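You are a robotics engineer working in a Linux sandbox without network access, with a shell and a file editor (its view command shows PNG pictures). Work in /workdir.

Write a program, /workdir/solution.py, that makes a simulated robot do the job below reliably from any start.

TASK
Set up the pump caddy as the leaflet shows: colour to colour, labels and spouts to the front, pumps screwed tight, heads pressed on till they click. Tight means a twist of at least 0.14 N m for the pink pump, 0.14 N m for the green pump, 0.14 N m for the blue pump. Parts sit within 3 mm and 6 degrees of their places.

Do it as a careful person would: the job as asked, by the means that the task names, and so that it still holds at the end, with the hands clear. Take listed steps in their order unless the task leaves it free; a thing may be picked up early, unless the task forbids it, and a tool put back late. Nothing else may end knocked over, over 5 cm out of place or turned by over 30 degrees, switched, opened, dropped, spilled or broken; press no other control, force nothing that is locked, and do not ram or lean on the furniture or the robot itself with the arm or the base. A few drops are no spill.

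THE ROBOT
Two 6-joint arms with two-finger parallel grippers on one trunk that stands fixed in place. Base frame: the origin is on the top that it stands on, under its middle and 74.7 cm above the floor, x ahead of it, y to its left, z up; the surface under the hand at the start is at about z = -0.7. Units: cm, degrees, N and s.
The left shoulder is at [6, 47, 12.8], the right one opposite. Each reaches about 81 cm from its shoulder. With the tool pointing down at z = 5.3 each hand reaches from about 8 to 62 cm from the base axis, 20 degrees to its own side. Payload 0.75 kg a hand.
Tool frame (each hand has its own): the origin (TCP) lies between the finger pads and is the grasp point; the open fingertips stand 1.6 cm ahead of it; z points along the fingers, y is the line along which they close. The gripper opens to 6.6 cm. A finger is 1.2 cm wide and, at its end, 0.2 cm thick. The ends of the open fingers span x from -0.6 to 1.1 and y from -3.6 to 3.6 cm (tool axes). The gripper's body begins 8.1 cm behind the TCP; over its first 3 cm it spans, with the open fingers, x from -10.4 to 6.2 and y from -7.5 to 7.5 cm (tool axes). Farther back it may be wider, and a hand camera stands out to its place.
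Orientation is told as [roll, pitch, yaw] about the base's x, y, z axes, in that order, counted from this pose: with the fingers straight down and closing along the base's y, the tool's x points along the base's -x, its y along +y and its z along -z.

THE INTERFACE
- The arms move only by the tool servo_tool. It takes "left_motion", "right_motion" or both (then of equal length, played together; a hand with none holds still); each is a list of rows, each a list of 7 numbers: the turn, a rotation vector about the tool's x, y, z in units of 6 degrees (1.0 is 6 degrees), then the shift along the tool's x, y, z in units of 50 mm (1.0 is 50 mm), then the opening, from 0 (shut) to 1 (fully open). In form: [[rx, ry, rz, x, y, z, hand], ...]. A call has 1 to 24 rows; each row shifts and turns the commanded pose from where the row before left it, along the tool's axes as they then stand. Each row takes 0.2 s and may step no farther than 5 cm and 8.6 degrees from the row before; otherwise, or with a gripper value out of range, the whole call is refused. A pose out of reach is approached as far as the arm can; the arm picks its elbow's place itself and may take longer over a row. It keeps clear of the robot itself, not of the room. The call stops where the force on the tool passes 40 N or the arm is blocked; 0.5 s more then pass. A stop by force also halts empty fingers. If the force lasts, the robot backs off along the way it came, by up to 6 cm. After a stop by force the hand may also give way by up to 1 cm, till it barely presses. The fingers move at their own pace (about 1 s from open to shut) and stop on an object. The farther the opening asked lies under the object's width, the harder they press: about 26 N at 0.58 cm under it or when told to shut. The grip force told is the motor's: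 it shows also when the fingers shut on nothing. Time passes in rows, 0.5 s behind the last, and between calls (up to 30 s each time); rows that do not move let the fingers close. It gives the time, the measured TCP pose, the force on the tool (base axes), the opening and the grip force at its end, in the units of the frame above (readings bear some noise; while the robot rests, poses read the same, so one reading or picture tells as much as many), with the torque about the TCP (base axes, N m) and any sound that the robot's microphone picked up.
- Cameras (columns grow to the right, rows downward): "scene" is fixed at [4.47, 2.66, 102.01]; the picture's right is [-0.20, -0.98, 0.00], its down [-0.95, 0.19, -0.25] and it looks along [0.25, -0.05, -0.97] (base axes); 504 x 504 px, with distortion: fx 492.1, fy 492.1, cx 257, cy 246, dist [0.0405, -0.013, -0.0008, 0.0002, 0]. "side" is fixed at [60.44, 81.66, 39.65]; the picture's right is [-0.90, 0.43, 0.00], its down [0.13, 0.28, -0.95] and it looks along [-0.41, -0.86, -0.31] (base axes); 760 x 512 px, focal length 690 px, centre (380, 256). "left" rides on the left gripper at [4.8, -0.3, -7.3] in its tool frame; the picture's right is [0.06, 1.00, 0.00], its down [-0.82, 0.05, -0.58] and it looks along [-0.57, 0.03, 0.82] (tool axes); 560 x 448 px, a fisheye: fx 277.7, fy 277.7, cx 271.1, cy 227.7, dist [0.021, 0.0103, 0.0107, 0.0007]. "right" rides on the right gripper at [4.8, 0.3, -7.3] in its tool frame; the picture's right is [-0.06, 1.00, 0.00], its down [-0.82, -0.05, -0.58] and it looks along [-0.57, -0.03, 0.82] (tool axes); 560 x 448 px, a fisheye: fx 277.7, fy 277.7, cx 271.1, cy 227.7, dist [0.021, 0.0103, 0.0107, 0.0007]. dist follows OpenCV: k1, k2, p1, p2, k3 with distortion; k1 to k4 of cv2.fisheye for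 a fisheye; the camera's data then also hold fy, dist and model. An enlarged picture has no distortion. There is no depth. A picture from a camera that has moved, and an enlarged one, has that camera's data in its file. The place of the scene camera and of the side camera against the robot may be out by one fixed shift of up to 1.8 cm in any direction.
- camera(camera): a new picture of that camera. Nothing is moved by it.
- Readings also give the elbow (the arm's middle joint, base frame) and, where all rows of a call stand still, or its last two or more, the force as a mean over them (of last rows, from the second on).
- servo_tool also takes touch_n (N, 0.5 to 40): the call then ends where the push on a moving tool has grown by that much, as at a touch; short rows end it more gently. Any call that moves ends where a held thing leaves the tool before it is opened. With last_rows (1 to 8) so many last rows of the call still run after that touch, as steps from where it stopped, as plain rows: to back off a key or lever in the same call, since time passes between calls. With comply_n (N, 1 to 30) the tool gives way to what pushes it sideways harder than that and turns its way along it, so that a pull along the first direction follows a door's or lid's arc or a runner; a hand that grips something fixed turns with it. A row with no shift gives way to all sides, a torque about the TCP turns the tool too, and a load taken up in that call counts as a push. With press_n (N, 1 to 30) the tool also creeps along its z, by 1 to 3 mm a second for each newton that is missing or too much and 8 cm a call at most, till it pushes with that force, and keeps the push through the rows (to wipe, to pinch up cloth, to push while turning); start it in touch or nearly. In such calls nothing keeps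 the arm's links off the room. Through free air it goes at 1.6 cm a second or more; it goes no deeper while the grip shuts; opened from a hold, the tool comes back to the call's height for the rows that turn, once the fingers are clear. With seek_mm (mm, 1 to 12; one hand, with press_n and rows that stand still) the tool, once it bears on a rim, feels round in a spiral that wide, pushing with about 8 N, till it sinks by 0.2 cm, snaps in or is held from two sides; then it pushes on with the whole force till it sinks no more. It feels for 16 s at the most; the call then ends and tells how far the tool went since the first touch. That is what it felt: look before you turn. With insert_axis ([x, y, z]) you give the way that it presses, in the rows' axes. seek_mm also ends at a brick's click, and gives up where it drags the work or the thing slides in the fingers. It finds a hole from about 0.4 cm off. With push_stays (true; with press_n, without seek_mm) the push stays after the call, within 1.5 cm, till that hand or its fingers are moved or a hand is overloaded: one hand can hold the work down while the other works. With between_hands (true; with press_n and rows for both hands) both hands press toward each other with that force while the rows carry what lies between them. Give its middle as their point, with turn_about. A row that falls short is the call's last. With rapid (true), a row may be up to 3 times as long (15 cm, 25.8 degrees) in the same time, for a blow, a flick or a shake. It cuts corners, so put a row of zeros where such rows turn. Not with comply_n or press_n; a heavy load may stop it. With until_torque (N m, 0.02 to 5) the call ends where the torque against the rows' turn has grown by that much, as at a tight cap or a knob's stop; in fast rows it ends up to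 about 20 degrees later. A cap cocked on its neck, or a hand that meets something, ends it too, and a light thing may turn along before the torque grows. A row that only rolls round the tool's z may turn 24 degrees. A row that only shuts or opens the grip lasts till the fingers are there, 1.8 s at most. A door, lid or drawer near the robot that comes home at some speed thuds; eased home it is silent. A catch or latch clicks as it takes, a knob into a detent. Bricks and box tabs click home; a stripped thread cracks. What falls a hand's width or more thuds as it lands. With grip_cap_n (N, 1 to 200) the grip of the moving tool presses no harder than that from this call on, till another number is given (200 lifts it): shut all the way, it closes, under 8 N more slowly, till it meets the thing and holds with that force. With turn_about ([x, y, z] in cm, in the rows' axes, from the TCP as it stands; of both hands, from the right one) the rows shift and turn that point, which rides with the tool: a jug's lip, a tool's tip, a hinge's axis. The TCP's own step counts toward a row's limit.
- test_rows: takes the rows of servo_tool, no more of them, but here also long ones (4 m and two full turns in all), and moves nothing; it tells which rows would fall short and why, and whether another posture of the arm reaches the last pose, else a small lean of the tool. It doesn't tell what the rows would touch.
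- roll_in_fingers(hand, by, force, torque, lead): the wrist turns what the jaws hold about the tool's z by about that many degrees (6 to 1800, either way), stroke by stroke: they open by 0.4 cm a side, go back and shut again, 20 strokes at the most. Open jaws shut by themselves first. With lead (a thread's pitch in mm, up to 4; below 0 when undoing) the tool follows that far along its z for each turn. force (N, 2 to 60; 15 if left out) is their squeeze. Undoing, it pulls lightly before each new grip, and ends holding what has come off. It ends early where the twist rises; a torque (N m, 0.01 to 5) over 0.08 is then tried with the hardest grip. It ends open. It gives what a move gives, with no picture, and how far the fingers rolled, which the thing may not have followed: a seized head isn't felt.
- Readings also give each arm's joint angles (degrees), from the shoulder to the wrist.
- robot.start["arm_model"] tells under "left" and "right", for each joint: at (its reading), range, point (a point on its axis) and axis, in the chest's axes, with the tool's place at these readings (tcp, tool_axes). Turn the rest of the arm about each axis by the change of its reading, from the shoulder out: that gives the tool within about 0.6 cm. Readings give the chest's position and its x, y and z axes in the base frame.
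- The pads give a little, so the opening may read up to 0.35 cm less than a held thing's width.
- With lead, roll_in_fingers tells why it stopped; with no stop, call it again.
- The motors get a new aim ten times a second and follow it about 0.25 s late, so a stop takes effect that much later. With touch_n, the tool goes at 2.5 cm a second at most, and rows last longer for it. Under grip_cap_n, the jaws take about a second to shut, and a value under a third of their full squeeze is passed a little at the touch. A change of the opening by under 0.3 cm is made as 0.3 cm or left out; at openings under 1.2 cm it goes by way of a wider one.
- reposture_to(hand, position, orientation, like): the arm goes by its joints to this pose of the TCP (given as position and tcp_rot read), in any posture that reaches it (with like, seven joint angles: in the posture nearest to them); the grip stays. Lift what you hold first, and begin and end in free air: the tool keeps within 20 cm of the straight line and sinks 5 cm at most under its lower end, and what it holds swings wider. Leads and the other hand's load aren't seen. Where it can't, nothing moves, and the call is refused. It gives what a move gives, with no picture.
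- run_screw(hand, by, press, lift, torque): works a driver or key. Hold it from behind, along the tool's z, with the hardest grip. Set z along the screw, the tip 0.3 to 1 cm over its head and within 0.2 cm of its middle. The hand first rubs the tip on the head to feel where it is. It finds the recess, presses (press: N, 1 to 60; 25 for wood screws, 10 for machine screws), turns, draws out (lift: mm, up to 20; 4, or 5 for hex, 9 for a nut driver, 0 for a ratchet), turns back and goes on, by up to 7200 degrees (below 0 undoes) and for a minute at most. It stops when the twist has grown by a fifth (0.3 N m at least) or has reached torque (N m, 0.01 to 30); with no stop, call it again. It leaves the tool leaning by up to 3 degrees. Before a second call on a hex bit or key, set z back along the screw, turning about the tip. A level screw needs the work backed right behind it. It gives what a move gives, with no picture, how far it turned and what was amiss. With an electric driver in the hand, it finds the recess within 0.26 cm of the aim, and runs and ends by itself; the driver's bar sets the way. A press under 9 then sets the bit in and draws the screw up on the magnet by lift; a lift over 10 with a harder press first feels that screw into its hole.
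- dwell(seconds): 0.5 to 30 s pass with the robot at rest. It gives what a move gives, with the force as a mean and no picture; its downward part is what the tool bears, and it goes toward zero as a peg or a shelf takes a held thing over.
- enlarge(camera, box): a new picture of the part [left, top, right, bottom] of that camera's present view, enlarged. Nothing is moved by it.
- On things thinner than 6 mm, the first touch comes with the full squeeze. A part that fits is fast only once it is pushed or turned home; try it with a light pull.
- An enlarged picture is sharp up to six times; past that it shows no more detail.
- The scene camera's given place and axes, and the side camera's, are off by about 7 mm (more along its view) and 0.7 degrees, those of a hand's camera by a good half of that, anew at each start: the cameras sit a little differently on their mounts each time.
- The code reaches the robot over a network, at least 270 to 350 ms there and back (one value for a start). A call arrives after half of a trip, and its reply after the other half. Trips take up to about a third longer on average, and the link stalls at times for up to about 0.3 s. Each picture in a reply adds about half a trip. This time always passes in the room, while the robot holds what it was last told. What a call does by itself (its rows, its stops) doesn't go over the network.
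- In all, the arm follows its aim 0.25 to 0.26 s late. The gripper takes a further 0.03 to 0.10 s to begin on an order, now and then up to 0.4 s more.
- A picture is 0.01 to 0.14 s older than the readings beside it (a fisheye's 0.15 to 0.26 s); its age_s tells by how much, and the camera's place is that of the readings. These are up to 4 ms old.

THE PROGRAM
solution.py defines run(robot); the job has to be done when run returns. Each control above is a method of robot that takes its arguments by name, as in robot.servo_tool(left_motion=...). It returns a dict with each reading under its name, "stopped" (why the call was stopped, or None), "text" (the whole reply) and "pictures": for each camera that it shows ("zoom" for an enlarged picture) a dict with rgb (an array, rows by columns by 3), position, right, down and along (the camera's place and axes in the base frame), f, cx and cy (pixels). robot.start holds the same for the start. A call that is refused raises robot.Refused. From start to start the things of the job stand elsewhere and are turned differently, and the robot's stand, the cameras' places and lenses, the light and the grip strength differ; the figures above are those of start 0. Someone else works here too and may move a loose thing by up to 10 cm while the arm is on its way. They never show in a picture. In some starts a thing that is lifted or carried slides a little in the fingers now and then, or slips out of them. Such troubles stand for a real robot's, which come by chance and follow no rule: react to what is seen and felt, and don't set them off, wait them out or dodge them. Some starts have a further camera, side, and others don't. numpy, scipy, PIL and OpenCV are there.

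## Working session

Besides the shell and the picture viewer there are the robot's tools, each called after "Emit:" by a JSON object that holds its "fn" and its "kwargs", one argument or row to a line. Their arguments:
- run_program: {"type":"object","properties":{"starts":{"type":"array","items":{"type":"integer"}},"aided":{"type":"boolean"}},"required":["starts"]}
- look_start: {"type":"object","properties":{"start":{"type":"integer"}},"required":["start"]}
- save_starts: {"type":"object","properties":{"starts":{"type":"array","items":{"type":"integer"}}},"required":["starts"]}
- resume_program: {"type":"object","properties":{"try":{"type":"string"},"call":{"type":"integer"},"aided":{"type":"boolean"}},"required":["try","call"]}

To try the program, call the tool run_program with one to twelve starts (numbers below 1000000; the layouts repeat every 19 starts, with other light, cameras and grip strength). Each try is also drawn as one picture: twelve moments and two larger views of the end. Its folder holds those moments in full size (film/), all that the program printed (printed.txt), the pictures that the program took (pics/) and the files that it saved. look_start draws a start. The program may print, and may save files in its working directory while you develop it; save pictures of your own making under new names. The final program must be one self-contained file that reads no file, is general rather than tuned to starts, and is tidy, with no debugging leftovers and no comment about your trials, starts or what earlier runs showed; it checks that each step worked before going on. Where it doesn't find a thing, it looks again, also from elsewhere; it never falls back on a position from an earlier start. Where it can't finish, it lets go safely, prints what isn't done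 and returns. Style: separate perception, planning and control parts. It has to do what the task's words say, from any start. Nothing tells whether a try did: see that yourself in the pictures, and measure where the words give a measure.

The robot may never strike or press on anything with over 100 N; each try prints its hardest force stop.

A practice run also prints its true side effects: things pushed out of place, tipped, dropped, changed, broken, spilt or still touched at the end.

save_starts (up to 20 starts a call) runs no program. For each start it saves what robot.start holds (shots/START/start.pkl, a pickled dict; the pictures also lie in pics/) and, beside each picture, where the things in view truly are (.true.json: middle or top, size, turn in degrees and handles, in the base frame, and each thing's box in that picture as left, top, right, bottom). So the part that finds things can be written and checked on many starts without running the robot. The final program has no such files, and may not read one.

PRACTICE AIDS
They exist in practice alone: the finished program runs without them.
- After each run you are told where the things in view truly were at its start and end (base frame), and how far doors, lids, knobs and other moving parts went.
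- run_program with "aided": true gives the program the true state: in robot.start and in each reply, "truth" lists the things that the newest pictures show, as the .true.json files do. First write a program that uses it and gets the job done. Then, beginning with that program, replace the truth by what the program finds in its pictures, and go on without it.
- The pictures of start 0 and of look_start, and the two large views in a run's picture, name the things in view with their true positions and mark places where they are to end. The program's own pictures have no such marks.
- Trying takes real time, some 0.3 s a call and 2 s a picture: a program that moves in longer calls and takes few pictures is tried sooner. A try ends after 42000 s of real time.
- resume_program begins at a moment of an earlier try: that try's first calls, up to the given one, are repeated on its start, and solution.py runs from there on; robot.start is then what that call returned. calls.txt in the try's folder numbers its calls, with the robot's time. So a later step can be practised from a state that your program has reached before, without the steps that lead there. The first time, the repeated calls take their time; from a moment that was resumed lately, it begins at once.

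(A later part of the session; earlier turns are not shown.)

```bash
cd /workdir && cat src/50_planning.py
```

```text
# ======================================================================================
# Planning
# ======================================================================================

FINGER_SKIN = np.vstack([Solid(FINGER_WEDGE).skin(0.5), Solid(FINGER_KNUCKLE).skin(1.2)])
BODY_SKIN = np.vstack([solid.skin(1.8) for solid in HAND_BODY.solids])
FOREARM_RADIUS = 4.0
SAFE_LEVEL = COLLAR_SEAT + HEAD_SEAT + HEAD_HEIGHT + 2.5
PARKED = np.array([-24.0, -25.0, 105.0, 0.0, 100.0, -24.0])  # each arm beside its own shoulder, out of the view


def is_parked(arm):
    return abs(arm.q - PARKED).max() < 8


def finger_points(opening):
    one = FINGER_SKIN + [0, opening / 2, 0]
    return np.vstack([one, one * [1, -1, 1]])


def strain(q):
    """How awkward a posture is for precise work; infinite where the arm should not go."""
    if q is None or not (abs(q[0]) < 120 and -95 < q[1] < 66 and 25 < q[2] < 165 and abs(q[3]) < 150
                         and 14 < q[4] < 123 and abs(q[5]) < 168):
        return math.inf
    return (max(0, 55 - q[2]) / 25) ** 2 + (max(0, 40 - q[4]) / 25) ** 2 + (q[3] / 110) ** 2 + 0.4 * (q[5] / 165) ** 4


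def arm_clearance(arm, space, q, opening, load=None):
    """How near the hand, its load (points in the tool's frame) and the forearm come to things."""
    tool = arm.tool_at(q)
    points = [finger_points(opening), BODY_SKIN] + ([load] if load is not None else [])
    joints = apply(arm.calibration.base, arm.kinematics.chain(q)[1][[2, 4]])
    return min(space.clearance(apply(tool, np.vstack(points))),
               space.clearance(np.linspace(*joints, 9), 4.0 + FOREARM_RADIUS) - FOREARM_RADIUS)


def stride(arm, start, end):
    """About how far the hand's outer parts move between two postures."""
    poses = [arm.kinematics.forward(q) for q in np.linspace(start, end, 5)]
    twists = np.array([twist_between(a, b) for a, b in zip(poses, poses[1:])])
    return np.linalg.norm(twists[:, :3], axis=1).sum(), np.linalg.norm(twists[:, 3:], axis=1).sum()


def raised(arm, q, level):
    """The posture with the tool no lower than the level, drawn towards the shoulder if need be."""
    tool = arm.tool_at(q)
    if tool[2, 3] > level - 0.5:
        return q
    inward = unit((arm.shoulder - tool[:3, 3]) * [1, 1, 0])
    for pull in range(0, 21, 2):
        higher = arm.solve(shifted(tool, Z * (level - tool[2, 3]) + inward * pull))
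        if strain(higher) < math.inf:
            return higher
    return None


def ways_up(arm, q, level):
    """Ways from a posture up to a level: straight up, or else first a step aside."""
    yield [q, raised(arm, q, level)]
    tool = arm.tool_at(q)
    inward = unit((arm.shoulder - tool[:3, 3]) * [1, 1, 0])
    for distance, turn in itertools.product((7, 13), (0, 45, -45, 80, -80, 110, -110)):
        aside = arm.solve(shifted(tool, rot(Z * turn * DEG) @ inward * distance))
        if strain(aside) < math.inf:
            yield [q, aside, raised(arm, aside, level)]


def ways_across(arm, start, end):
    """Ways between two postures: direct, or else in a bow away from the robot's middle."""
    yield [start, end]
    tool, ahead = arm.tool_at((start + end) / 2), arm.calibration.base[:3, 0]
    for distance in (6, 14, 24):
        middle = arm.solve(shifted(tool, ahead * distance))
        if strain(middle) < math.inf:
            yield [start, middle, end]


def plan_route(arm, world, goal, margin=2.0):
    """Postures between which the joints can move evenly to the goal without touching anything, or None."""
    space = Space(world.obstacles(arm.held))
    load = apply(arm.hold, arm.held.shape.skin) if arm.held else None

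    @functools.lru_cache(maxsize=None)
    def clearance(q):
        return arm_clearance(arm, space, np.array(q), arm.width, load)

    ends = [(arm.tool_at(q)[:3, 3], clearance(tuple(q))) for q in (arm.q, goal)]

    def free(route, margin, tight_spots):
        if any(q is None for q in route):
            return False
        for start, end in zip(route, route[1:]):
            shift, turn = stride(arm, start, end)
            for q in np.linspace(start, end, 2 + int((shift + 12 * turn) / 1.5)):
                here = arm.tool_at(q)[:3, 3]
                needed = min([margin] + [gap - 0.15 for point, gap in tight_spots if np.linalg.norm(here - point) < 12])
                if clearance(tuple(q)) < needed:
                    return False
        return True

    # A load is carried low, so that it cannot fall far. Else the hand goes over the tallest part, wherever that is.
    far = np.linalg.norm((ends[0][0] - ends[1][0])[:2]) > 9
    levels = np.arange(min(point[2] for point, _ in ends), 42, 1.5 if arm.held else 3.0)
    if far and (not arm.held or any(part.pose is None for part in world.parts)):
        points = finger_points(arm.width) if load is None else load
        high = SAFE_LEVEL - min((points @ arm.tool_at(q)[2, :3]).min() for q in (arm.q, goal))
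        levels = np.r_[np.arange(high, 42, 3.0), levels[levels < high][::-1]]
    for needed, count in ((margin, 1), (margin, None), (0.55 * margin, None)):
        for level in levels:
            up, down = (next((way for way in itertools.islice(ways_up(arm, q, level), count)
                              if free(way, needed, ends)), None) for q in (arm.q, goal))
            if not (up and down):
                continue
            for across in itertools.islice(ways_across(arm, up[-1], down[-1]), None if far else 1):
                if free(across, needed, [] if far and arm.held else ends):
                    route = up + across + down[::-1]
                    return [q for last, q in zip(route, route[1:]) if q is not last]
    return None


Leg = collections.namedtuple("Leg", "arm grip start end cost final")  # an arm takes a part at `start` to `end`


def opening_for(part, grip):
    return min(grip.width + part.spare, FULL_OPENING) if grip.width else 0.0


def backed(tool, distance):
    return tool @ pose(position=-Z * distance)


def stand_off(arm, tool, distance):
    """The tool drawn back along its fingers; near the end of the arm's reach also leant towards the shoulder."""
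    axis = unit(np.cross(Z, arm.shoulder - tool[:3, 3]))
    for lean in (0, 2, 4, 6, 8):
        leant = nudged(backed(tool, distance), np.r_[0, 0, 0, axis * lean * DEG])
        q = arm.solve(leant)
        if q is not None and q[2] > 36:
            break
    return leant


class GripPlanner:
    """Chooses the arm and the grip for moving a part, by way of free spots if no one grip will do."""

    RELAY_COST, RETRY_COST, SPOTS = 2.5, 0.4, 10

    def __init__(self, arms, world, part):
        self.world, self.part = world, part
        self.space = Space(world.obstacles(part))
        self.holds = list(itertools.product(arms, filter(self.fits, part.grips)))
        self.known_costs = {}

    def fits(self, grip):
        """Whether the open hand slides over the part to this grip without meeting it."""
        own = Space([self.part.at(np.eye(4))])
        points = np.vstack([finger_points(opening_for(self.part, grip)), BODY_SKIN])
        return all(own.clearance(apply(backed(grip.tool, back), points)) > 0.2 for back in (0, 1.5, 3))

    def cost_at(self, arm, grip, place):
        """What it costs to take or leave the part at this pose; infinite if that cannot be done."""
        tool = place @ grip.tool
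        if tool[2, 2] > -0.2:
            return math.inf
        key = (arm.side, *np.round(tool[:3].ravel() + 1e-6, 2))
        if key not in self.known_costs:
            self.known_costs[key] = self.tool_cost(arm, tool, opening_for(self.part, grip), self.part.lift(place))
        return self.known_costs[key]

    def tool_cost(self, arm, tool, opening, lift):
        postures = []
        for T in (tool, backed(tool, self.part.approach), shifted(tool, Z * lift)):
            postures.append(arm.solve(T))
            if strain(postures[-1]) == math.inf or abs(postures[-1] - postures[0]).max() > 45:
                return math.inf
        tips = self.space.clearance(apply(tool, finger_points(opening)), 1.0)
        body = min(self.space.clearance(apply(tool, BODY_SKIN), 2.0),
                   arm_clearance(arm, self.space, postures[1], opening) + 0.4)
        if tips < 0.1 or body < 0.35:
            return math.inf
        return 0.5 * (strain(postures[0]) + max(map(strain, postures))) + max(0, 0.5 - tips) + max(0, 2 - body)

    def options(self, place):
        """For each hold its least cost at this pose, and how the part is thought turned for that."""
        ways = [place @ pose(rot(Z * turn)) for turn in self.part.turns]
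        costs = np.array([[self.cost_at(arm, grip, way) for way in ways] for arm, grip in self.holds])
        return costs.min(1), [ways[k] for k in costs.argmin(1)]

    def spots(self, up):
        """Resting poses on the roomiest parts of the work top, each with what it costs."""
        part, space = self.part, Space(self.world.obstacles(self.part, self.world.top))
        found = []
        for x, y in itertools.product(np.arange(-26, 20, 5), (-16.0, -5.0, 1.0, 7.0, 12.0, 16.0)):
            places = []
            for yaw in np.arange(0, part.FULL_TURN, 30 * DEG) if self.world.surface(x, y) <= 0 else ():
                place = part.resting(up, yaw, x, y, ground_level(x, y))
                points = apply(place, part.shape.skin)
                from_trunk = np.linalg.norm(points[:, :2] - self.world.base[:2, 3], axis=1).min() - 9
                room = min(space.clearance(points), from_trunk)
                if room > 2.0 and abs(points[:, 1] - BOARD_FRONT).min() > 1.0:
                    way = sum(np.linalg.norm((place - end)[:2, 3]) for end in (part.pose, part.seat))
                    places.append((0.3 * (4 - room) + 0.015 * way, place))
            if places:
                found.append(places)
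        return sum(sorted(found, key=lambda places: min(cost for cost, _ in places))[:self.SPOTS], [])

    def has_route(self, leg):
        arm, part = copy.copy(leg.arm), self.part
        arm.q, goal = (arm.solve(shifted(place @ leg.grip.tool, Z * part.lift(place)))
                       for place in (leg.start, leg.end))
        arm.held, arm.hold, arm.width = part, inverse(leg.grip.tool), leg.grip.width
        return plan_route(arm, self.world, goal) is not None

    def plan(self, tried):
        """The next leg of the part's way to its seat. A hold costs the more, the more often it has been tried."""
        part = self.part
        grip_costs = np.array([grip.cost for _, grip in self.holds])
        takes, starts = self.options(part.pose)
        takes = takes + [self.RETRY_COST * tried.get(hold, 0) for hold in self.holds]
        leaves, ends = self.options(part.seat)
        leaves = leaves + grip_costs
        goals = [(leaves if part.ready_to_seat else leaves + math.inf, ends)]
        for up in part.rests():
            if (takes + goals[0][0]).min() < takes.min() + leaves.min() + self.RELAY_COST:
                break
            known = np.min([leaves] + [costs for costs, _ in goals], axis=0)
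            spots = [(extra, *self.options(place)) for extra, place in self.spots(up)]
            for _ in range(2):
                onward = [self.RELAY_COST + extra + (costs + known).min() for extra, costs, _ in spots]
                arrivals = [costs + 0.3 * grip_costs + more for (_, costs, _), more in zip(spots, onward)]
                known = np.min([known] + arrivals, axis=0)
            goals += [(costs, ways) for costs, (_, _, ways) in zip(arrivals, spots)]
            if min((takes + costs).min() for costs, _ in goals) < 12:
                break
        legs = [Leg(*self.holds[k], starts[k], ways[k], takes[k] + costs[k], ways is ends)
                for costs, ways in goals for k in np.flatnonzero(takes + costs < math.inf)]
        blocked = collections.Counter()
        for leg in sorted(legs, key=lambda leg: leg.cost):
            trip = (leg.arm, *np.round(apply(leg.end, part.middle)[:2]))
            if blocked[trip] < 3 and self.has_route(leg):
                return leg
            blocked[trip] += 1
        raise Trouble(f"no arm can bring the {part.name} to its place")


def plan_on_seat(arms, world, part, grips, rolled=None):
    """The arm and the grip for working on a part in its seat; if `rolled` is given, with the wrist turned so far."""
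    space, options = Space(world.obstacles(part, part.host)), []
    for arm, grip in itertools.product(arms, grips):
        tool = part.pose @ grip.tool
        postures = [arm.solve(tool), arm.solve(stand_off(arm, tool, part.approach))]
        cost = sum(map(strain, postures)) / 2 + grip.cost + 0.3 * is_parked(arm)
        if cost < math.inf:
            room = min(arm_clearance(arm, space, q, opening_for(part, grip)) for q in postures)
            cost += 0 if rolled is None else abs(postures[0] @ arm.kinematics.roll - rolled) / 30
            options += [(cost + max(0, 1 - room), arm, grip)] if room > 0.1 else []
    if not options:
        raise Trouble(f"no arm gets at the {part.name} in its place")
    return min(options, key=lambda option: option[0])[1:]


def far_seats_first(parts):
    """An order in which the hand need not reach over the parts that it has already put in."""
    source = np.mean([part.last_seen for part in parts], axis=0)
    return sorted(parts, key=lambda part: -np.linalg.norm(part.seat[:3, 3] - source))


def aimed_view(arm, target, azimuth, slope, distance):
    """The tool's pose from which the hand camera looks at a point from that bearing and slope (0: from above)."""
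    outward = np.array([math.cos(azimuth), math.sin(azimuth), 0])
    eye = target + distance * (outward * math.sin(slope) + Z * math.cos(slope))
    lean = slope - 25 * DEG
    along = -Z * math.cos(lean) - outward * math.sin(lean)
    closing = np.cross(outward, Z)
    R = np.c_[np.cross(closing, along), closing, along]
    return pose(R, eye - R @ arm.calibration.mount[:3, 3])


View = collections.namedtuple("View", "cost arm posture eye")


def plan_views(arms, world, target, slopes, distance, margin=2.5):
    """The views that the hand cameras can get of a point, from these slopes in degrees."""
    space, views = Space(world.obstacles()), []
    for arm, azimuth, slope in itertools.product(arms, np.arange(0, 360, 20) * DEG, slopes):
        tool = aimed_view(arm, target, azimuth, slope * DEG, distance)
        q = arm.solve(tool)
        if strain(q) < math.inf and arm_clearance(arm, space, q, FULL_OPENING) > margin:
            views.append(View(strain(q) + 0.6 * is_parked(arm), arm, q, apply(tool, arm.calibration.mount[:3, 3])))
    return views


def best_view(views, gain, taken):
    """The view that gains most, away from those already taken; None if there is none worth taking."""
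    gains = [(gain(view.eye), view)
             for view in views if all(np.linalg.norm(view.eye - other.eye) > 7 for other in taken)]
    worth = [(gained - 0.3 * view.cost, view) for gained, view in gains if gained > 0.5]
    return max(worth, key=lambda option: option[0])[1] if worth else None
```

```bash
cd /workdir && cat src/20_models.py; cat dev/drop2.py
```

```text
# ======================================================================================
# Models
# ======================================================================================
# The caddy as it first stands gives the world's frame: the origin lies under its middle on
# the work board, x runs along the row of pockets to the right, y to the back and z up.
# Each part has its origin on its own axis, z up, and its front (label, spout) towards -y.

CADDY_SIZE = np.array([22.44, 12.44, 3.6])
POCKET_PITCH, POCKET_Y, POCKET_WIDTH, POCKET_FLOOR = 7.2, 2.65, 5.04, 0.8
STRIP_Y, STRIP_SIZE = -0.66, (4.4, 0.845)
SLOT_Y, SLOT_SIZE, SLOT_FLOOR = -3.43, (16.23, 4.02), 2.6
TROUGH_SIZE, TROUGH_WALL = np.array([16.0, 3.8, 2.0]), 0.15
BOTTLE_WIDTH, BOTTLE_SHOULDER, BOTTLE_HEIGHT = 4.84, 9.08, 10.5
LABEL_HEIGHT, LABEL_SIZE = 5.75, (3.66, 4.28)
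COLLAR_RADIUS, COLLAR_HEIGHT, STEM_TOP, TUBE_LENGTH = 1.585, 1.8, 3.39, 7.8
HEAD_RADIUS, HEAD_HEIGHT, SPOUT_REACH = 1.25, 2.3, 4.22
COLLAR_SEAT, HEAD_SEAT = 9.25, 2.3  # heights of a collar on its bottle and of a head on its collar
RACK_LENGTH, RACK_HEIGHT = 20.5, 8.45
BOARD_FRONT, BOARD_END, BOARD_THICKNESS, LEAFLET_FOOT = -11.0, 30.0, 0.9, 23.2
FULL_OPENING, FINGERTIP = 6.6, 1.6

_AROUND = np.arange(16) * math.pi / 8
SUPPORT_DIRECTIONS = np.vstack(
    [np.c_[np.cos(_AROUND) * math.cos(e), np.sin(_AROUND) * math.cos(e), np.full(16, math.sin(e))]
     for e in (-math.pi / 4, 0, math.pi / 4)] + [Z, -Z])


class Solid:
    """A convex piece of a shape. `edge` tells how its outline looks; None if it only hides things."""

    way = 1

    def __init__(self, vertices, edge=None, weight=1.0):
        self.vertices, self.edge, self.weight = np.asarray(vertices, float), edge, weight
        self.middle = self.vertices.mean(0)
        self.radius = np.linalg.norm(self.vertices - self.middle, axis=1).max()
        few = len(self.vertices) <= 24
        self.normals = np.unique(ConvexHull(self.vertices).equations[:, :3].round(6), axis=0) if few \
            else SUPPORT_DIRECTIONS
        self.offsets = (self.vertices @ self.normals.T).max(0)

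    def crossing(self, eye, rays, margin):
        """Where lines from the eye enter and leave the solid grown by margin, in lengths of their rays."""
        rate = rays @ self.normals.T
        with np.errstate(divide="ignore", invalid="ignore"):
            t = (self.offsets + margin - self.normals @ eye) / np.where(rate == 0, 1e-12, rate)
        return np.where(rate < 0, t, -np.inf).max(1), np.where(rate >= 0, t, np.inf).min(1)

    def skin(self, spacing):
        """Points all over the surface, about `spacing` apart."""
        points = [self.vertices]
        for a, b, c in self.vertices[ConvexHull(self.vertices).simplices]:
            n = math.ceil(2 * max(np.linalg.norm(b - a), np.linalg.norm(c - a), np.linalg.norm(c - b)) / spacing)
            i, j = np.nonzero(np.add.outer(np.arange(n + 1), np.arange(n + 1)) <= n)
            points.append(a + np.outer(i / n, b - a) + np.outer(j / n, c - a))
        points = np.vstack(points)
        return points[np.unique(np.round(points / spacing), axis=0, return_index=True)[1]]

    def outline(self, eye):
        """The closed line on the solid that the eye sees as its outline."""
        along = unit(self.middle - eye)
        right = unit(np.cross(along, X if abs(along[0]) < 0.9 else Y))
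        rays = self.vertices - eye
        flat = np.c_[rays @ right, rays @ np.cross(along, right)] / np.maximum(rays @ along, 1e-3)[:, None]
        return self.vertices[cv2.convexHull(flat.astype(np.float32), returnPoints=False)[:, 0]]


class Mark:
    """A closed flat line on a shape's surface that shows as an edge. With `way` -1 the look is that of its outside."""

    def __init__(self, points, normal, edge, weight=1.0, way=1):
        self.points, self.normal = np.asarray(points, float), np.asarray(normal, float)
        self.edge, self.weight, self.way = edge, weight, way
        self.middle = self.points.mean(0)


class Shape:
    def __init__(self, solids, marks=()):
        self.solids, self.marks = list(solids), list(marks)
        self.vertices = np.vstack([s.vertices for s in self.solids])

    def skin(self):
        return np.vstack([s.skin(0.9) for s in self.solids])


def ring(radius, z, count=40):
    a = np.arange(count) * 2 * math.pi / count
    return np.c_[radius * np.cos(a), radius * np.sin(a), np.full(count, z)]


def lathe(*profile):
    return np.vstack([ring(radius, z) for radius, z in profile])


def oblong(x, y, z, width, depth, radius=0.0):
    a = np.linspace(0, math.pi / 2, 6 if radius else 1)
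    return np.vstack([
        np.c_[x + sx * (width / 2 - radius) + radius * np.cos(a + k * math.pi / 2),
              y + sy * (depth / 2 - radius) + radius * np.sin(a + k * math.pi / 2), np.full(len(a), z)]
        for k, (sx, sy) in enumerate(((1, 1), (-1, 1), (-1, -1), (1, -1)))])


def block(low, high, corner=0.0, top=0.0, foot=0.0):
    """A box with rounded upright corners and rounded top and foot edges."""
    (x, y), (width, depth) = (np.add(low, high) / 2)[:2], np.subtract(high, low)[:2]
    layers = []
    for z, radius, way in ((low[2], foot, 1), (high[2], top, -1)):
        for a in np.linspace(0, math.pi / 2, 5 if radius else 1):
            inset = radius * (1 - math.cos(a))
            layers.append(oblong(x, y, z + way * radius * (1 - math.sin(a)), width - 2 * inset, depth - 2 * inset,
                                 max(corner - inset, 0.01) if corner else 0.0))
    return np.vstack(layers)


def upright_oblong(x, y, z, width, height):
    return np.array([[x + sx * width / 2, y, z + sz * height / 2] for sx, sz in ((1, 1), (-1, 1), (-1, -1), (1, -1))])


def caddy_shape(order):
    """The caddy with its pockets' colours in this order from left to right."""
    half, top = CADDY_SIZE / 2, CADDY_SIZE[2]
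    marks = [Mark(oblong(0, SLOT_Y, top, *SLOT_SIZE, 0.44), Z, "dark")]
    for colour, x in zip(order, (-POCKET_PITCH, 0, POCKET_PITCH)):
        marks += [Mark(oblong(x, STRIP_Y, top + 0.03, *STRIP_SIZE), Z, colour),
                  Mark(oblong(x, POCKET_Y, top, POCKET_WIDTH, POCKET_WIDTH, 0.44), Z, "dark")]
    body = block([-half[0], 0.04 - half[1], 0], [half[0], 0.04 + half[1], top], 0.45, 0.31, 0.2)
    return Shape([Solid(body, "light", 0.3)], marks)


@functools.lru_cache(maxsize=None)
def bottle_shape(colour, labelled=False, topped=0):
    """`topped` is 1 with its pump on, 2 with the head too."""
    half = BOTTLE_WIDTH / 2
    toppings = [(pump_shape(colour), COLLAR_SEAT), (head_shape(colour), COLLAR_SEAT + HEAD_SEAT)][:topped]
    label = Mark(upright_oblong(0, -half - 0.02, LABEL_HEIGHT, *LABEL_SIZE), -Y, colour, way=-1)
    return Shape([Solid(block([-half, -half, 0], [half, half, BOTTLE_SHOULDER], 0.6, 0.55, 0.5), colour),
                  Solid(lathe((1.16, BOTTLE_SHOULDER), (1.16, 10.2), (1.1, BOTTLE_HEIGHT)), colour),
                  *[Solid(solid.vertices + Z * z, solid.edge)
                    for shape, z in toppings for solid in shape.solids if solid.middle[2] > 0]],
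                 ([] if topped else [Mark(ring(0.875, BOTTLE_HEIGHT), Z, "dark")]) + ([label] if labelled else []))


def pump_shape(colour):
    """The origin lies on the collar's lower rim."""
    collar = lathe((COLLAR_RADIUS, 0), (COLLAR_RADIUS, COLLAR_HEIGHT - 0.2), (COLLAR_RADIUS - 0.2, COLLAR_HEIGHT))
    return Shape([Solid(collar, colour),
                  Solid(lathe((0.4, COLLAR_HEIGHT), (0.4, STEM_TOP - 0.1), (0.3, STEM_TOP)), "any"),
                  Solid(lathe((0.25, 0), (0.25, -TUBE_LENGTH)), "any"),
                  Solid(lathe((0.6, 0), (0.6, -1.6), (0.25, -2.2)))])


def head_shape(colour):
    disc = lathe((0.94, 1.04), (HEAD_RADIUS, 1.6), (HEAD_RADIUS, 2.07), (1.05, HEAD_HEIGHT))
    return Shape([Solid(disc, colour), Solid(lathe((0.94, 0), (0.94, 1.04)), colour),
                  Solid(block([-0.42, -SPOUT_REACH, 1.33], [0.42, 0, 2.15], 0.27, 0.27, 0.27), colour)])


def trough_shape():
    half = TROUGH_SIZE / 2
    return Shape([Solid(block([-half[0], -half[1], 0], [half[0], half[1], TROUGH_SIZE[2]], 0.35))],
                 [Mark(oblong(0, 0, TROUGH_SIZE[2], *TROUGH_SIZE[:2] - 2 * TROUGH_WALL, 0.3), Z, "dark")])


def box_corners(xs, ys, zs):
    return np.array(list(itertools.product(xs, ys, zs)), float)


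def box_shape(*boxes):
    return Shape([Solid(box_corners(*box)) for box in boxes])


def leaflet_shape():
    return Shape([Solid([[x, y, z] for x in (-27, 15) for y, z in ((LEAFLET_FOOT, 0), (42.5, 0), (42.5, 26.5))])])


def rack_shape():
    """The pumps' rack: a bench along its frame's y."""
    across, end = (-2.05, 2.05), RACK_LENGTH / 2
    return box_shape((across, (-end, end), (RACK_HEIGHT - 0.85, RACK_HEIGHT)),
                     *[(across, (way * end, way * (end - 0.87)), (0, RACK_HEIGHT)) for way in (-1, 1)])


WORK_TOP = box_shape(((-90, 90), (-60, 60), (-9, -BOARD_THICKNESS)), ((-90, BOARD_END), (BOARD_FRONT, 43), (-9, 0)))
NEXT_STATION = box_shape(((-85, -37), (14.5, 45), (0, 8.5)), ((-85, -54), (8, 45), (0, 12)),  # its two devices
                         ((-85, -34), (26, 45), (0, 27)), ((-85, -37), (BOARD_FRONT, 15), (0, 1.5)))  # leaflet, tubes
ROBOT_STANDS = box_shape(((-6.5, 6.5), (-6.5, 6.5), (-2, 6)), ((-4, 4), (-4, 4), (0, 90)),
                         *[box for y in (-47, 47) for box in (((-20, 20), (y - 13, y + 13), (-2, 2)),
                                                              ((-12, 13), (y - 7, y + 7), (0, 16)))])

# The hand's body in the tool's frame: the fingers' rail, the two cameras and the wrist.
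HAND_BODY = box_shape(((-3, 3), (-7.5, 7.5), (-11.1, -7.5)), ((-10.4, -3), (-2.6, 2.6), (-15, -8.6)),
                      ((3, 6.2), (-1.5, 1.5), (-10, -7.0)), ((-3, 3), (-3.5, 3.5), (-22, -11.1)))

# One finger in the tool's frame, with its pad at y = 0: a wedge on a wider knuckle.
FINGER_WEDGE = np.vstack([box_corners((-0.154, 0.752), (0.012, 0.256), (FINGERTIP,)),
                          box_corners((-1.689, 1.666), (0.411, 2.271), (-3.0,))])
FINGER_KNUCKLE = np.vstack([box_corners((-1.75, 1.65), (0.42, 2.3), (-3.0,)),
                            box_corners((-2.5, 2.4), (0.6, 3.6), (-4.8, -7.5))])


@functools.lru_cache(maxsize=None)
def fingers_shape(opening):
    """Both fingers in the tool's frame."""
    return Shape([Solid((piece + [0, opening / 2, 0]) * [1, way, 1], edge)
                  for piece, edge in ((FINGER_WEDGE, "dark"), (FINGER_KNUCKLE, None)) for way in (1, -1)])


class Thing:
    """A shape at a pose. `spread` is the covariance of that pose; None if the pose is taken as known."""

    colour = None

    def __init__(self, name, shape, place, spread=None, seen=True):
        self.name, self.shape, self.pose, self.spread = name, shape, place, spread
        self.seen = seen  # False: it hides other things, but its own edges are not used

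    def at(self, place=None, spread=None, seen=True):
        return Thing(self.name, self.shape, self.pose if place is None else place, spread, seen)

    def turn_told_by(self, points):
        """Whether these points of its outline show how it is turned about its own axis."""
        return True

# dev only: open the fingers in the middle of some carries
_play=Arm.play; BUDGET={}; AGAIN=collections.Counter(); RNG=[None]
def _dropping(self,moves,**options):
    part=self.held
    if RNG[0] is None: RNG[0]=np.random.default_rng(int(self.robot.start['pictures']['scene']['rgb'].sum()))
    if part is not None and len(moves)>3 and not part.caught:
        if part.name not in BUDGET: BUDGET[part.name]=RNG[0].integers(*DROP_ROWS[part.kind]) if RNG[0].random()<DROP_P[part.kind] else None
        left=BUDGET[part.name]
        if left is not None and left>=len(moves): BUDGET[part.name]-=len(moves)
        elif left is not None:
            AGAIN[part.name]+=1; BUDGET[part.name]=RNG[0].integers(*DROP_ROWS[part.kind]) if part.kind=='trough' and AGAIN[part.name]<2 else None
            if left>18: _play(self,moves[:left-10]); moves=moves[left-10:]; left=10
            moves=(list(moves)+[np.eye(4)]*3)[:left+3]
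            rows=[np.r_[rot_vector(T[:3,:3])/(6*DEG),T[:3,3]/5,0 if k<left else min(1,(self.width+.8)/6.6)].tolist() for k,T in enumerate(moves)]
            self.read(self.robot.servo_tool(**{self.side+'_motion':rows}))
            log('DROP',part.name,self.load[:3,3])
            self.read(self.robot.servo_tool(**{self.side+'_motion':[[0]*7]}))
            self.aim=rigid(functools.reduce(np.matmul,moves,self.aim)); self.aim_age=math.inf
            return 'dropped'
    return _play(self,moves,**options)
Arm.play=_dropping
DROP_ROWS={'trough':(3,20),'bottle':(3,26),'pump':(12,32),'head':(4,26)}
DROP_P={'trough':1,'bottle':1,'pump':0,'head':0}

_assemble=assemble
def assemble(station):
    station.world.steps=station.world.steps[:2]; _assemble(station)
def report(world): print('left:',[p.name for p in world.parts[:4] if not p.done])
import builtins
def print(*a,**k):
    if k or 'dropped' not in str(a): builtins.print(*a,**k)
```

```bash
cd /workdir && for n in 401 405 413 402; do echo "== $n"; grep -E "LEG|TROUBLE|DROP|examine|gripped" runs/027_start$n/log.txt | cut -c1-170 | tail -22; done; ls runs/027_start401
```

```text
== 401
[124 301] examine trough (array([-2.71,  9.57,  1.86]), array([ 0.02, -0.98, -0.17]))
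[126 308] examine trough None
[134 336] examine trough None
[136 343] examine trough None
[138 350] examine trough None
[148 383] examine trough None
[151 400] examine trough (array([ 38.38, -10.63,   1.88]), array([ 0.03,  0.00,  1.00]))
[151 400] TROUBLE trough the trough is not to be found
[161 424] examine trough (array([-1.51,  8.22,  0.04]), array([-0.00,  0.00,  1.00]))
[161 424] TROUBLE trough no arm can bring the trough to its place
[171 446] examine trough (array([-1.42,  8.20,  0.10]), array([ 0.00, -0.00,  1.00]))
[171 446] TROUBLE trough no arm can bring the trough to its place
[181 469] examine trough (array([-1.17,  7.54,  1.25]), array([ 0.05, -0.21,  0.98]))
[183 475] examine trough None
[185 482] examine trough (array([-0.74,  8.67,  3.27]), array([ 0.07,  0.01,  1.00]))
[189 493] examine trough None
[191 499] examine trough (array([-2.68,  9.63,  1.80]), array([ 0.01, -0.99, -0.17]))
[193 506] examine trough None
[203 536] examine trough (array([-4.05,  8.20,  0.12]), array([-0.00,  0.00,  1.00]))
[203 536] TROUBLE trough no arm can bring the trough to its place
[206 545] TROUBLE trough no arm can bring the trough to its place
[209 551] TROUBLE trough no arm can bring the trough to its place
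== 405
[51 110] LEG trough left lean 0 at [-2.50  0.00  2.00] cost 0.10 True [ 0.00 -3.43  2.60]
[59 127] gripped trough 3.72 32.6
[62 133] DROP trough [ 0.27 -0.00  7.00]
[63 134] TROUBLE trough the left arm was stopped on its way: dropped
[74 154] examine trough (array([-2.25,  9.57, -0.05]), array([ 0.00, -0.00,  1.00]))
[74 154] TROUBLE trough no arm can bring the trough to its place
[83 176] examine trough (array([-2.25,  9.57, -0.07]), array([ 0.00, -0.00,  1.00]))
[83 176] TROUBLE trough no arm can bring the trough to its place
[92 198] examine trough None
[94 205] examine trough (array([-2.26,  9.56, -0.02]), array([ 0.00, -0.00,  1.00]))
[94 205] TROUBLE trough no arm can bring the trough to its place
[97 213] TROUBLE trough no arm can bring the trough to its place
[100 219] TROUBLE trough no arm can bring the trough to its place
== 413
[84 168] LEG trough right lean 0 at [-2.50  0.00  2.00] cost 0.51 True [ 0.00 -3.43  2.60]
[92 184] gripped trough 0.0 25.8
[92 184] TROUBLE trough the fingers did not close on the trough
[102 201] examine trough (array([14.12, 18.90, -0.17]), array([ 0.00, -0.00,  1.00]))
[102 201] LEG trough right lean 0 at [ 0.00  0.00  2.00] cost 0.60 True [ 0.00 -3.43  2.60]
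[109 216] gripped trough 3.72 33.2
[112 220] DROP trough [ 10.95  16.09  16.61]
[113 222] TROUBLE trough the right arm was stopped on its way: dropped
[125 240] examine trough (array([13.76, 18.98, -0.19]), array([ 0.00,  0.00,  1.00]))
[125 240] LEG trough right lean -15 at [-2.50  0.00  2.00] cost 0.45 True [ 0.00 -3.43  2.60]
[132 252] gripped trough 0.0 24.9
[132 252] TROUBLE trough the fingers did not close on the trough
[135 257] LEG trough right lean 15 at [-2.50  0.00  2.00] cost 0.90 True [ 0.00 -3.43  2.60]
[143 269] gripped trough 0.0 25.3
[143 269] TROUBLE trough the fingers did not close on the trough
[146 274] LEG trough right lean -15 at [-2.50  0.00  2.00] cost 0.82 True [ 0.00 -3.43  2.60]
[154 285] gripped trough 3.69 33.0
[156 288] TROUBLE trough the right hand was stopped: stopped in row 3 (right hand): the held thing left the tool; the commanded pose is now the measured one
[168 306] examine trough (array([13.75, 19.44, -0.25]), array([ 0.00,  0.00,  1.00]))
[168 306] LEG trough right lean 0 at [-2.50  0.00  2.00] cost 0.91 True [ 0.00 -3.43  2.60]
[175 319] gripped trough 0.0 23.4
[175 319] TROUBLE trough the fingers did not close on the trough
== 402
[196 392] examine blue bottle (array([-2.20,  9.43,  2.65]), array([-0.01,  1.00, -0.05]))
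[196 392] TROUBLE blue bottle no arm can bring the blue bottle to its place
[201 411] LEG green bottle right lean -15 at [ 0.00  0.00  7.40] cost 0.84 True [ 0.00  2.65  0.80]
[208 424] gripped green bottle 4.68 32.4
[211 430] DROP green bottle [  2.25  12.33   8.06]
[212 431] TROUBLE green bottle the right arm was stopped on its way: dropped
[225 454] examine green bottle (array([  5.29,  15.77,   2.24]), array([ 0.02,  1.00,  0.01]))
[225 454] LEG green bottle right lean -45 at [ 0.00  0.00  5.80] cost 5.57 False [  9.00  16.00   0.00]
[233 474] gripped green bottle 4.68 32.5
[254 516] LEG green bottle right lean 0 at [ 0.00  0.00  7.40] cost 0.00 True [ 0.00  2.65  0.80]
[264 540] gripped green bottle 4.68 32.7
[286 580] LEG pink bottle left lean 0 at [ 0.00  0.00  7.40] cost 0.12 True [-7.20  2.65  0.80]
[293 595] gripped pink bottle 4.68 32.6
[296 602] DROP pink bottle [-11.15   6.09   6.06]
[297 603] TROUBLE pink bottle the left arm was stopped on its way: dropped
[310 628] examine pink bottle (array([-13.12,   8.38,   2.50]), array([ 0.02,  1.00, -0.01]))
[310 628] LEG pink bottle left lean 45 at [ 0.00  0.00  5.80] cost 4.20 False [-21.00   1.00   0.00]
[317 646] gripped pink bottle 4.68 32.6
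[332 671] LEG pink bottle left lean -15 at [ 0.00  0.00  7.40] cost 0.22 True [-7.20  2.65  0.80]
[340 686] gripped pink bottle 4.68 32.5
[360 717] TROUBLE blue bottle no arm can bring the blue bottle to its place
[363 727] TROUBLE blue bottle no arm can bring the blue bottle to its place
calls.txt
film
film.png
kept.pkl
log.txt
log00.pkl
log01.pkl
log02.pkl
pics
printed.txt
solution.py
```

```bash
cd /workdir && cat src/32_search.py; sed -n 100,314p src/40_sight.py
```

```text
# ======================================================================================
# Perception: searching a picture for the caddy and the parts
# ======================================================================================

def blobs(layer):
    """The pixels of each connected patch of a layer."""
    _, labels, boxes, _ = cv2.connectedComponentsWithStats((layer > 0.4).astype(np.uint8))
    return [np.argwhere(labels[y:y + h, x:x + w] == k)[:, ::-1] + [x, y]
            for k, (x, y, w, h, area) in enumerate(boxes) if k and area >= 6]


def caddy_guesses(picture, robot_at):
    """Poses that the caddy may have, facing the robot, each with its colours' order: three colour strips in a row."""
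    strips = []
    for colour in COLOURS:
        strips.append([])
        for pixels in blobs(picture.mask(colour)):
            points = picture.on_level(pixels[::1 + len(pixels) // 400], CADDY_SIZE[2])
            sizes, ways = np.linalg.eigh(np.cov(points[:, :2].T))
            width, length = np.sqrt(12 * np.maximum(sizes, 0))
            if 2.0 < length < 7.0 and width < 0.5 * length:
                strips[-1].append((points.mean(0), ways[:, 1], colour))
    guesses = []
    for trio in itertools.product(*strips):
        middle = np.mean([point for point, _, _ in trio], axis=0)
        right = unit(np.cross(middle - robot_at, Z))
        trio = sorted(trio, key=lambda strip: strip[0] @ right)
        span = trio[2][0] - trio[0][0]
        fault = (abs(np.linalg.norm(span) / (2 * POCKET_PITCH) - 1) / 0.2 + np.linalg.norm(trio[1][0] - middle) / 0.8
                 + max(1 - abs(way @ unit(span[:2])) for _, way, _ in trio) / 0.1)
        if fault < 2:
            place = level_pose(*middle[:2], 0, heading(span)) @ level_pose(0, -STRIP_Y, 0)
            guesses.append((fault, place, [colour for _, _, colour in trio]))
    return [guess[1:] for guess in sorted(guesses, key=lambda guess: guess[0])]


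def paint(picture, place, solids, corner, size, scale):
    """The solids' silhouette, in a window of the picture that begins at `corner` and is scaled."""
    canvas = np.zeros((size[1], size[0]), np.uint8)
    for solid in solids:
        pixels = (picture.project(apply(place, solid.vertices)) + 0.5) * scale - 0.5 - corner
        hull = cv2.convexHull(np.round(np.clip(pixels, -9000, 9000) * 16).astype(np.int32))
        cv2.fillConvexPoly(canvas, hull, 255, cv2.LINE_8, 4)
    return canvas.astype(np.float32) / 255


def board_warmth(picture, things):
    """The warmth of the work board where the things leave it bare; if it does not show, that of the whole picture."""
    points = box_corners(np.arange(-28, 29, 2), np.arange(BOARD_FRONT + 2, LEAFLET_FOOT, 2), (0,))
    pixels = picture.project(points[~hidden(picture.pose[:3, 3], points, things)])
    pixels = pixels[picture.shows(pixels)]
    return np.median(picture.sample(picture.warmth, pixels) if len(pixels) > 20 else picture.warmth)


Match = collections.namedtuple("Match", "score place")


def best_first(matches):
    return sorted(matches, key=lambda match: -match.score)


class Search:
    """Compares a part's silhouette with the pixels of its colour. A perfect match scores 1."""

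    PIXELS_PER_CM, RIM = 6.0, 0.7

    def __init__(self, picture, part, world, riders=()):
        self.picture, self.part, self.world = picture, part, world
        distance = picture.pose[2, 3]
        self.scale = min(self.PIXELS_PER_CM * distance / picture.f[0], 2.0)
        self.rim = max(2, round(self.RIM * self.scale * picture.f[0] / distance))
        others = [*world.things(part, world.rack), *riders]
        own = self.scaled(picture.mask(part.colour) if part.colour else picture.greyness(board_warmth(picture, others)))
        size = own.shape[::-1]
        taken, covered = np.zeros_like(own), np.zeros_like(own)
        for other in others:
            alike = not part.colour or other.colour == part.colour
            silhouette = paint(picture, other.pose, other.shape.solids, 0, size, self.scale)
            layer = taken if alike else covered
            if alike or isinstance(other, Part):
                np.maximum(layer, cv2.dilate(silhouette, np.ones((3, 3))), out=layer)
        self.own = own * (1 - taken)
        if not part.colour:  # on the caddy or in a glare, bare metal shows only as a change
            still_bare = cv2.resize(picture.still_bare, size, interpolation=cv2.INTER_AREA)
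            self.own = np.maximum(self.own * (1 - still_bare), self.scaled(picture.arrived))
        self.inside = np.maximum(self.own, 0.55 * np.maximum(covered, taken * own))

    def scaled(self, layer):
        """The layer at the search's scale, with the holes in its patches filled."""
        layer = cv2.resize(layer, None, fx=self.scale, fy=self.scale, interpolation=cv2.INTER_AREA)
        outlines = cv2.findContours((layer > 0.4).astype(np.uint8), cv2.RETR_CCOMP, cv2.CHAIN_APPROX_SIMPLE)
        for outline, links in zip(outlines[0], outlines[1][0] if outlines[0] else []):
            if links[3] >= 0 and cv2.contourArea(outline) < 60 * Search.PIXELS_PER_CM ** 2:
                cv2.drawContours(layer, [outline], 0, 1.0, cv2.FILLED)
        return layer

    @staticmethod
    def window(layer, corner, size):
        shift = np.array([[1, 0, -corner[0]], [0, 1, -corner[1]]], np.float32)
        return cv2.warpAffine(layer, shift, (int(size[0]), int(size[1])), flags=cv2.INTER_NEAREST)

    def match(self, place, play):
        """The best score within `play` scaled pixels of this pose, and the pose shifted to there."""
        picture, body = self.picture, self.part.body
        pixels = picture.project(apply(place, np.vstack([s.vertices for s in body]))) * self.scale
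        corner = np.floor(pixels.min(0)).astype(int) - self.rim - 1
        size = np.ceil(pixels.max(0)).astype(int) + self.rim + 2 - corner
        if size.max() > 600:
            return Match(0.0, place)
        shape = paint(picture, place, body, corner, size, self.scale)
        rim = cv2.dilate(shape, cv2.getStructuringElement(cv2.MORPH_ELLIPSE, (2 * self.rim + 1,) * 2)) - shape
        inside, around = (cv2.matchTemplate(self.window(layer, corner - play, size + 2 * play), template, cv2.TM_CCORR)
                          for layer, template in ((self.inside, shape), (self.own, rim)))
        _, score, _, best = cv2.minMaxLoc((inside - 0.8 * around) / max(shape.sum(), 1.0))
        middle = apply(place, self.part.middle)
        moved = picture.on_level(picture.project(middle) + (np.array(best) - play) / self.scale, middle[2])
        return Match(score, shifted(place, moved - middle))

    def trials(self, pixel, up, ground, play):
        """The matches of the part turned every way, as it rests on that ground and shows about this pixel."""
        part = self.part
        x, y, _ = self.picture.on_level(pixel, apply(part.resting(up, 0, 0, 0, ground), part.middle)[2])
        period = part.period if abs(up[2]) == 1 else part.FULL_TURN
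        return [self.match(part.resting(up, yaw, x, y, ground), play)
                for yaw in np.arange(0, max(period, 0.1), 15 * DEG)]

    def polish(self, place, twists):
        """The best match after trying each twist about the part's middle either way."""
        best = self.match(place, 3)
        for twist in twists:
            middle = best.place @ pose(position=self.part.middle)
            tried = [self.match(nudged(middle, way * twist) @ pose(position=-self.part.middle), 3) for way in (-1, 1)]
            best = best_first([best] + tried)[0]
        return best

    def candidates(self):
        """The usual resting poses that explain a patch of the part's colour, best first."""
        part, found = self.part, []
        for pixels, up in itertools.product(blobs(self.own), part.ups):
            centre = (pixels.mean(0) + 0.5) / self.scale - 0.5
            x, y, _ = self.picture.on_level(centre, apply(part.resting(up, 0, 0, 0, 0), part.middle)[2])
            if len(pixels) < (1.0 if part.colour else 3.0) * (self.rim / self.RIM) ** 2 or not in_work_area(x, y - 6):
                continue
            tried = self.trials(centre, up, self.world.surface(x, y), np.minimum(np.ptp(pixels, axis=0) // 2 + 2, 60))
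            fitting = [match for match in tried
                       if match.score > 0.3 and in_work_area(*apply(match.place, part.middle)[:2])]
            found += [self.polish(match.place, [np.r_[0, 0, 0, Z * step * DEG] for step in (6, 2.5)])
                      for match in best_first(fitting)[:1]]
        return best_first(found)

    def askew(self, middle):
        """Poses of any kind that explain the pixels about a point, best first."""
        pixel, levels = self.picture.project(middle), {self.world.surface(*middle[:2]), ground_level(*middle[:2])}
        tried = [match for up in self.part.all_ups for level in levels
                 for match in self.trials(pixel, up, level, 4 * self.rim)]
        nearer = unit(self.picture.pose[:3, 3] - middle)
        twists = np.vstack([np.r_[nearer, 0, 0, 0], np.c_[np.zeros((3, 3)), np.eye(3) * 8 * DEG]])
        return best_first([self.polish(match.place, np.vstack([twists, twists / 2]))
                           for match in best_first(tried)[:30]])
                if fit.support["caddy"] > 0.55:
                    self.placing = near.pose @ inverse(near.told)
                    whole.pose = self.placing @ whole.told
                    self.world = World(order, self.placing)
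                    return self.world
        return None

    def still_there(self, part):
        if part.pose is None:
            return False
        score, place = Search(self.picture, part, self.world).match(part.pose, 4)
        return score > 0.62 and np.linalg.norm(place[:3, 3] - part.pose[:3, 3]) < 0.7

    def find(self, part):
        """Searches the last picture for a lost part, likelier close to where it was, and checks it enlarged."""
        def merit(match):
            return match.score - 0.003 * np.linalg.norm((apply(match.place, part.middle) - part.last_seen)[:2])

        best, looked_at = None, []
        for guess in sorted(Search(self.picture, part, self.world).candidates(), key=merit, reverse=True)[:5]:
            middle = apply(guess.place, part.middle)
            if any(np.linalg.norm(middle - point) < 4 for point in looked_at):
                continue
            looked_at.append(middle)
            picture = self.enlarge(apply(guess.place, part.shape.vertices), 3)
            for score, place in Search(picture, part, self.world).candidates()[:3] + [guess]:
                doubts = [resting_spread(part, place, shift, 4) for shift in (0.2, 0.5)]
                support, found = fit_part(picture, part, place, doubts, self.world.things())
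                worth = merit(Match(0.4 * score + 0.6 * support, place))
                log(part.name, "cand %.2f sup %.2f" % (score, support), found[:3, 3], found[2, :3])
                if (score > 0.55 or support > 0.8) and (not best or worth > best[0]):
                    best = worth, found, picture
            if best and best[0] > 0.68:
                break
        if best and best[0] > 0.4:
            part.note(best[1])
            if isinstance(part, Bottle):
                part.note_sides(side_colours(best[2], part, self.world.things(part)))

    def follow_caddy(self):
        """Notes where the caddy stands, should it have been pushed."""
        world, caddy = self.world, self.world.caddy
        for place in [caddy.pose] + [place for place, _ in caddy_guesses(self.picture, world.base[:3, 3])[:3]]:
            contents = [part.at(place @ inverse(caddy.pose) @ part.pose)
                        for part in world.parts if part.over_seat(part.pose)]
            doubts = [spread([shift, shift, 0.01], [0.01, 0.01, 4 * shift]) for shift in (0.2, 1.0)]
            corners = caddy.shape.vertices
            support, found = fit_part(self.enlarge(apply(place, corners), 3), caddy, place, doubts, contents)
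            if abs(apply(found, corners) - apply(caddy.pose, corners)).max() < 0.4 and support > 0.4:
                return
            if support > 0.6:
                world.move_caddy(found)
                return

    def survey(self):
        """Brings the poses of the loose things up to date."""
        world, picture = self.world, self.shoot()
        if self.first_picture:
            picture.arrived = picture.unlike(self.first_picture) * self.first_bare
            picture.still_bare = self.first_bare - picture.arrived
            self.follow_caddy()
        parts = (*world.bottles, *world.heads, *world.pumps, world.trough)
        moved = [part for part in parts if not (part.caught or part.over_seat(part.pose) or self.still_there(part))]
        for part in moved:
            part.lose()
        for part in moved:
            self.find(part)
        if world.rack is None:
            world.add_rack()
        if not self.first_picture:
            covered = sum(paint(picture, thing.pose, thing.shape.solids, 0, picture.size, 1.0)
                          for thing in world.things(world.caddy))
            self.first_picture, self.first_bare = picture, cv2.dilate(covered, np.ones((9, 9))) == 0


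# ======================================================================================
# Perception: the hand cameras
# ======================================================================================

class HandCamera:
    """Measures, from close by, where its hand truly is and how the parts lie."""

    HELD_FAST, SLIPPED = spread([0.15, 0.1, 0.15], [0.6, 0.8, 1.0]), spread([0.6, 0.15, 0.6], [2, 10, 6])
    LEAST_SUPPORT = 0.55

    def __init__(self, robot, arm, world):
        self.robot, self.arm, self.world = robot, arm, world
        self.white, self.picture = None, None
        self.doubt = None  # the covariance of the last picture's pose
        self.misses_caddy = False  # whether that picture should show the caddy plainly and does not

    def shoot(self):
        arm = self.arm
        data = self.robot.camera(camera=arm.side)["pictures"][arm.side]
        self.picture = Picture(data, self.white)
        arm.q = arm.kinematics.refine(arm.q, self.picture.told @ inverse(arm.told_mount))
        self.picture.pose = arm.tool @ arm.calibration.mount
        self.doubt = arm.calibration.camera_spread(arm.q)
        return self.picture

    def look(self):
        """Takes a picture and brings the poses of the hand and of its load up to date."""
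        self.shoot()
        if self.arm.held:
            self.measure_load()
        self.fix_hand()

    def riders(self):
        arm = self.arm
        fingers = Thing("fingers", fingers_shape(round(arm.width, 1)), arm.tool, seen=False)
        return [fingers] + ([arm.held.at(arm.load, seen=False)] if arm.held else [])

    def scenery(self, *without):
        return [t.at(seen=False) for t in self.world.things(self.arm.held, *without)]

    def fix_hand(self, seed=np.eye(4)):
        """Corrects the hand's pose by the caddy in the last picture. Tells whether enough of the caddy showed."""
        arm, picture, caddy = self.arm, self.picture, self.world.caddy
        before, picture.pose = picture.pose, seed @ picture.pose
        riders = [t.at(seed @ t.pose) for t in self.riders()]
        fit = Fit(picture, [caddy.at()] + self.scenery(caddy), self.doubt, riders)
        log("fix", arm.side, "sup %.2f n %d" % (fit.support["caddy"], fit.count["caddy"]), fmt(twist_between(before, picture.pose)))
        keep_picture(picture, fit)
        self.misses_caddy = fit.expected["caddy"] > 100 and fit.support["caddy"] < 0.3
        if fit.support["caddy"] < 0.65 or fit.count["caddy"] < 40:
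            picture.pose = before
            return False
        arm.calibration.add_sighting(arm.q, picture.pose, np.linalg.inv(fit.weight - 0.99 * fit.prior_weight))
        arm.correction = rigid(picture.pose @ inverse(arm.calibration.camera(arm.q)[0]))
        self.doubt = fit.spreads["camera"]
        return True

    def first_fix(self):
        """Like fix_hand, for a hand that may be centimetres from where it is thought to be."""
        guesses = caddy_guesses(self.picture, self.world.base[:3, 3])
        seeds = [inverse(place) for place, _ in guesses if np.linalg.norm(place[:3, 3]) < 12]
        return any(self.fix_hand(seed) for seed in seeds[:2] + [np.eye(4)])

    def fix_mount(self):
        """Finds the camera's place on the hand from the open fingers in the last picture."""
        arm, picture = self.arm, self.picture
        picture.pose = arm.calibration.mount
        fit = Fit(picture, [Thing("fingers", fingers_shape(round(arm.width, 2)), np.eye(4))], spread(0.3, 0.35))
        log("mount", "sup %.2f" % fit.support["fingers"], fmt(twist_between(arm.told_mount, picture.pose)))
        if fit.support["fingers"] > 0.55:
            arm.calibration.add_mount_sighting(picture.pose, fit.spreads["camera"] + spread(0.03, 0.05))
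        picture.pose = arm.tool @ arm.calibration.mount

    def measure(self, part, place, doubts):
        """Fits a part that is not in the hand; the doubt about the camera's pose adds to those about its own."""
        seen_from = carried(self.doubt, self.picture.pose[:3, 3], place[:3, 3])
        doubts = [doubt + seen_from for doubt in doubts]
        return fit_part(self.picture, part, place, doubts, self.scenery() + self.riders())

    def measure_at_rest(self, part, place, shift=0.3, turn_deg=3.0):
        doubts = [resting_spread(part, place, k * shift, k * turn_deg) for k in (1, 3)]
        return self.measure(part, place, doubts + [loose_spread(part, place, 1.5 * shift, 2 * turn_deg)])

    def locate(self, part, place, shift=0.3, turn_deg=3.0):
        """The pose of a part that rests near `place`, level or else askew; None if it does not show there."""
        support, found = self.measure_at_rest(part, place, shift, turn_deg)
        return found if support > self.LEAST_SUPPORT else None

    def sight(self, part, place):
        """Notes and gives the pose of a part that has to be near `place`."""
        found = self.locate(part, place)
        if found is None:
            part.lose()
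            raise Trouble(f"the {part.name} is not where it was")
        part.note(found)
        return part.pose

    def search(self, part):
        """Searches the whole of the last picture for a part, however it lies. Gives its pose or None."""
        search = Search(self.picture, part, self.world, self.riders())
        believed = [] if part.pose is None else [part.pose]
        guesses = [match.place for match in search.candidates()[:3] if match.score > 0.4]
        suspects = [apply(place, part.middle) for place in believed + guesses[:1]]

        def level_fits():
            for place in believed + guesses + ([part.seat] if part.colour and part.host_in_place else []):
                yield self.measure_at_rest(part, place)

        def askew_fits():
            for place, axis in itertools.product(believed, (X, -X, Y, -Y)):
                tilted = place @ pose(rot(axis * 14 * DEG), part.middle) @ pose(position=-part.middle)
                yield self.measure(part, tilted, [loose_spread(part, tilted, 0.8, 7)])
            for middle in suspects if suspects and np.ptp(suspects, axis=0).max() > 3 else suspects[-1:]:
                for _, place in search.askew(middle)[:10]:
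                    yield self.measure(part, place, [loose_spread(part, place, 0.4, 6)])

        best = Match(self.LEAST_SUPPORT, None)
        for fits, lead in ((level_fits(), 0.04), (askew_fits(), 0.1)):
            for match in fits:
                if match.score > best.score + lead and self.world.bears(part, match.place):
                    best = match
                if best.score > 0.85:
                    return best.place
        return best.place

    def measure_load(self):
        """Finds how the load lies in the fingers; a wide departure from the last hold is fitted anew."""
        arm = self.arm
        for _ in range(3):
            tool, load = arm.tool, arm.load
            doubts = [carried(doubt, tool[:3, 3], load[:3, 3], tool[:3, :3])
                      for doubt in (self.HELD_FAST, self.SLIPPED)]
            support, found = fit_part(self.picture, arm.held, load, doubts, self.scenery() + self.riders(), 36)
            if support > 0.62:
                arm.hold = rigid(inverse(tool) @ found)
            if np.linalg.norm(twist_between(load, arm.load)[3:]) < 6 * DEG:
                return

    def read_label(self, bottle):
        bottle.note_sides(side_colours(self.picture, bottle, self.scenery(bottle) + self.riders()))
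```

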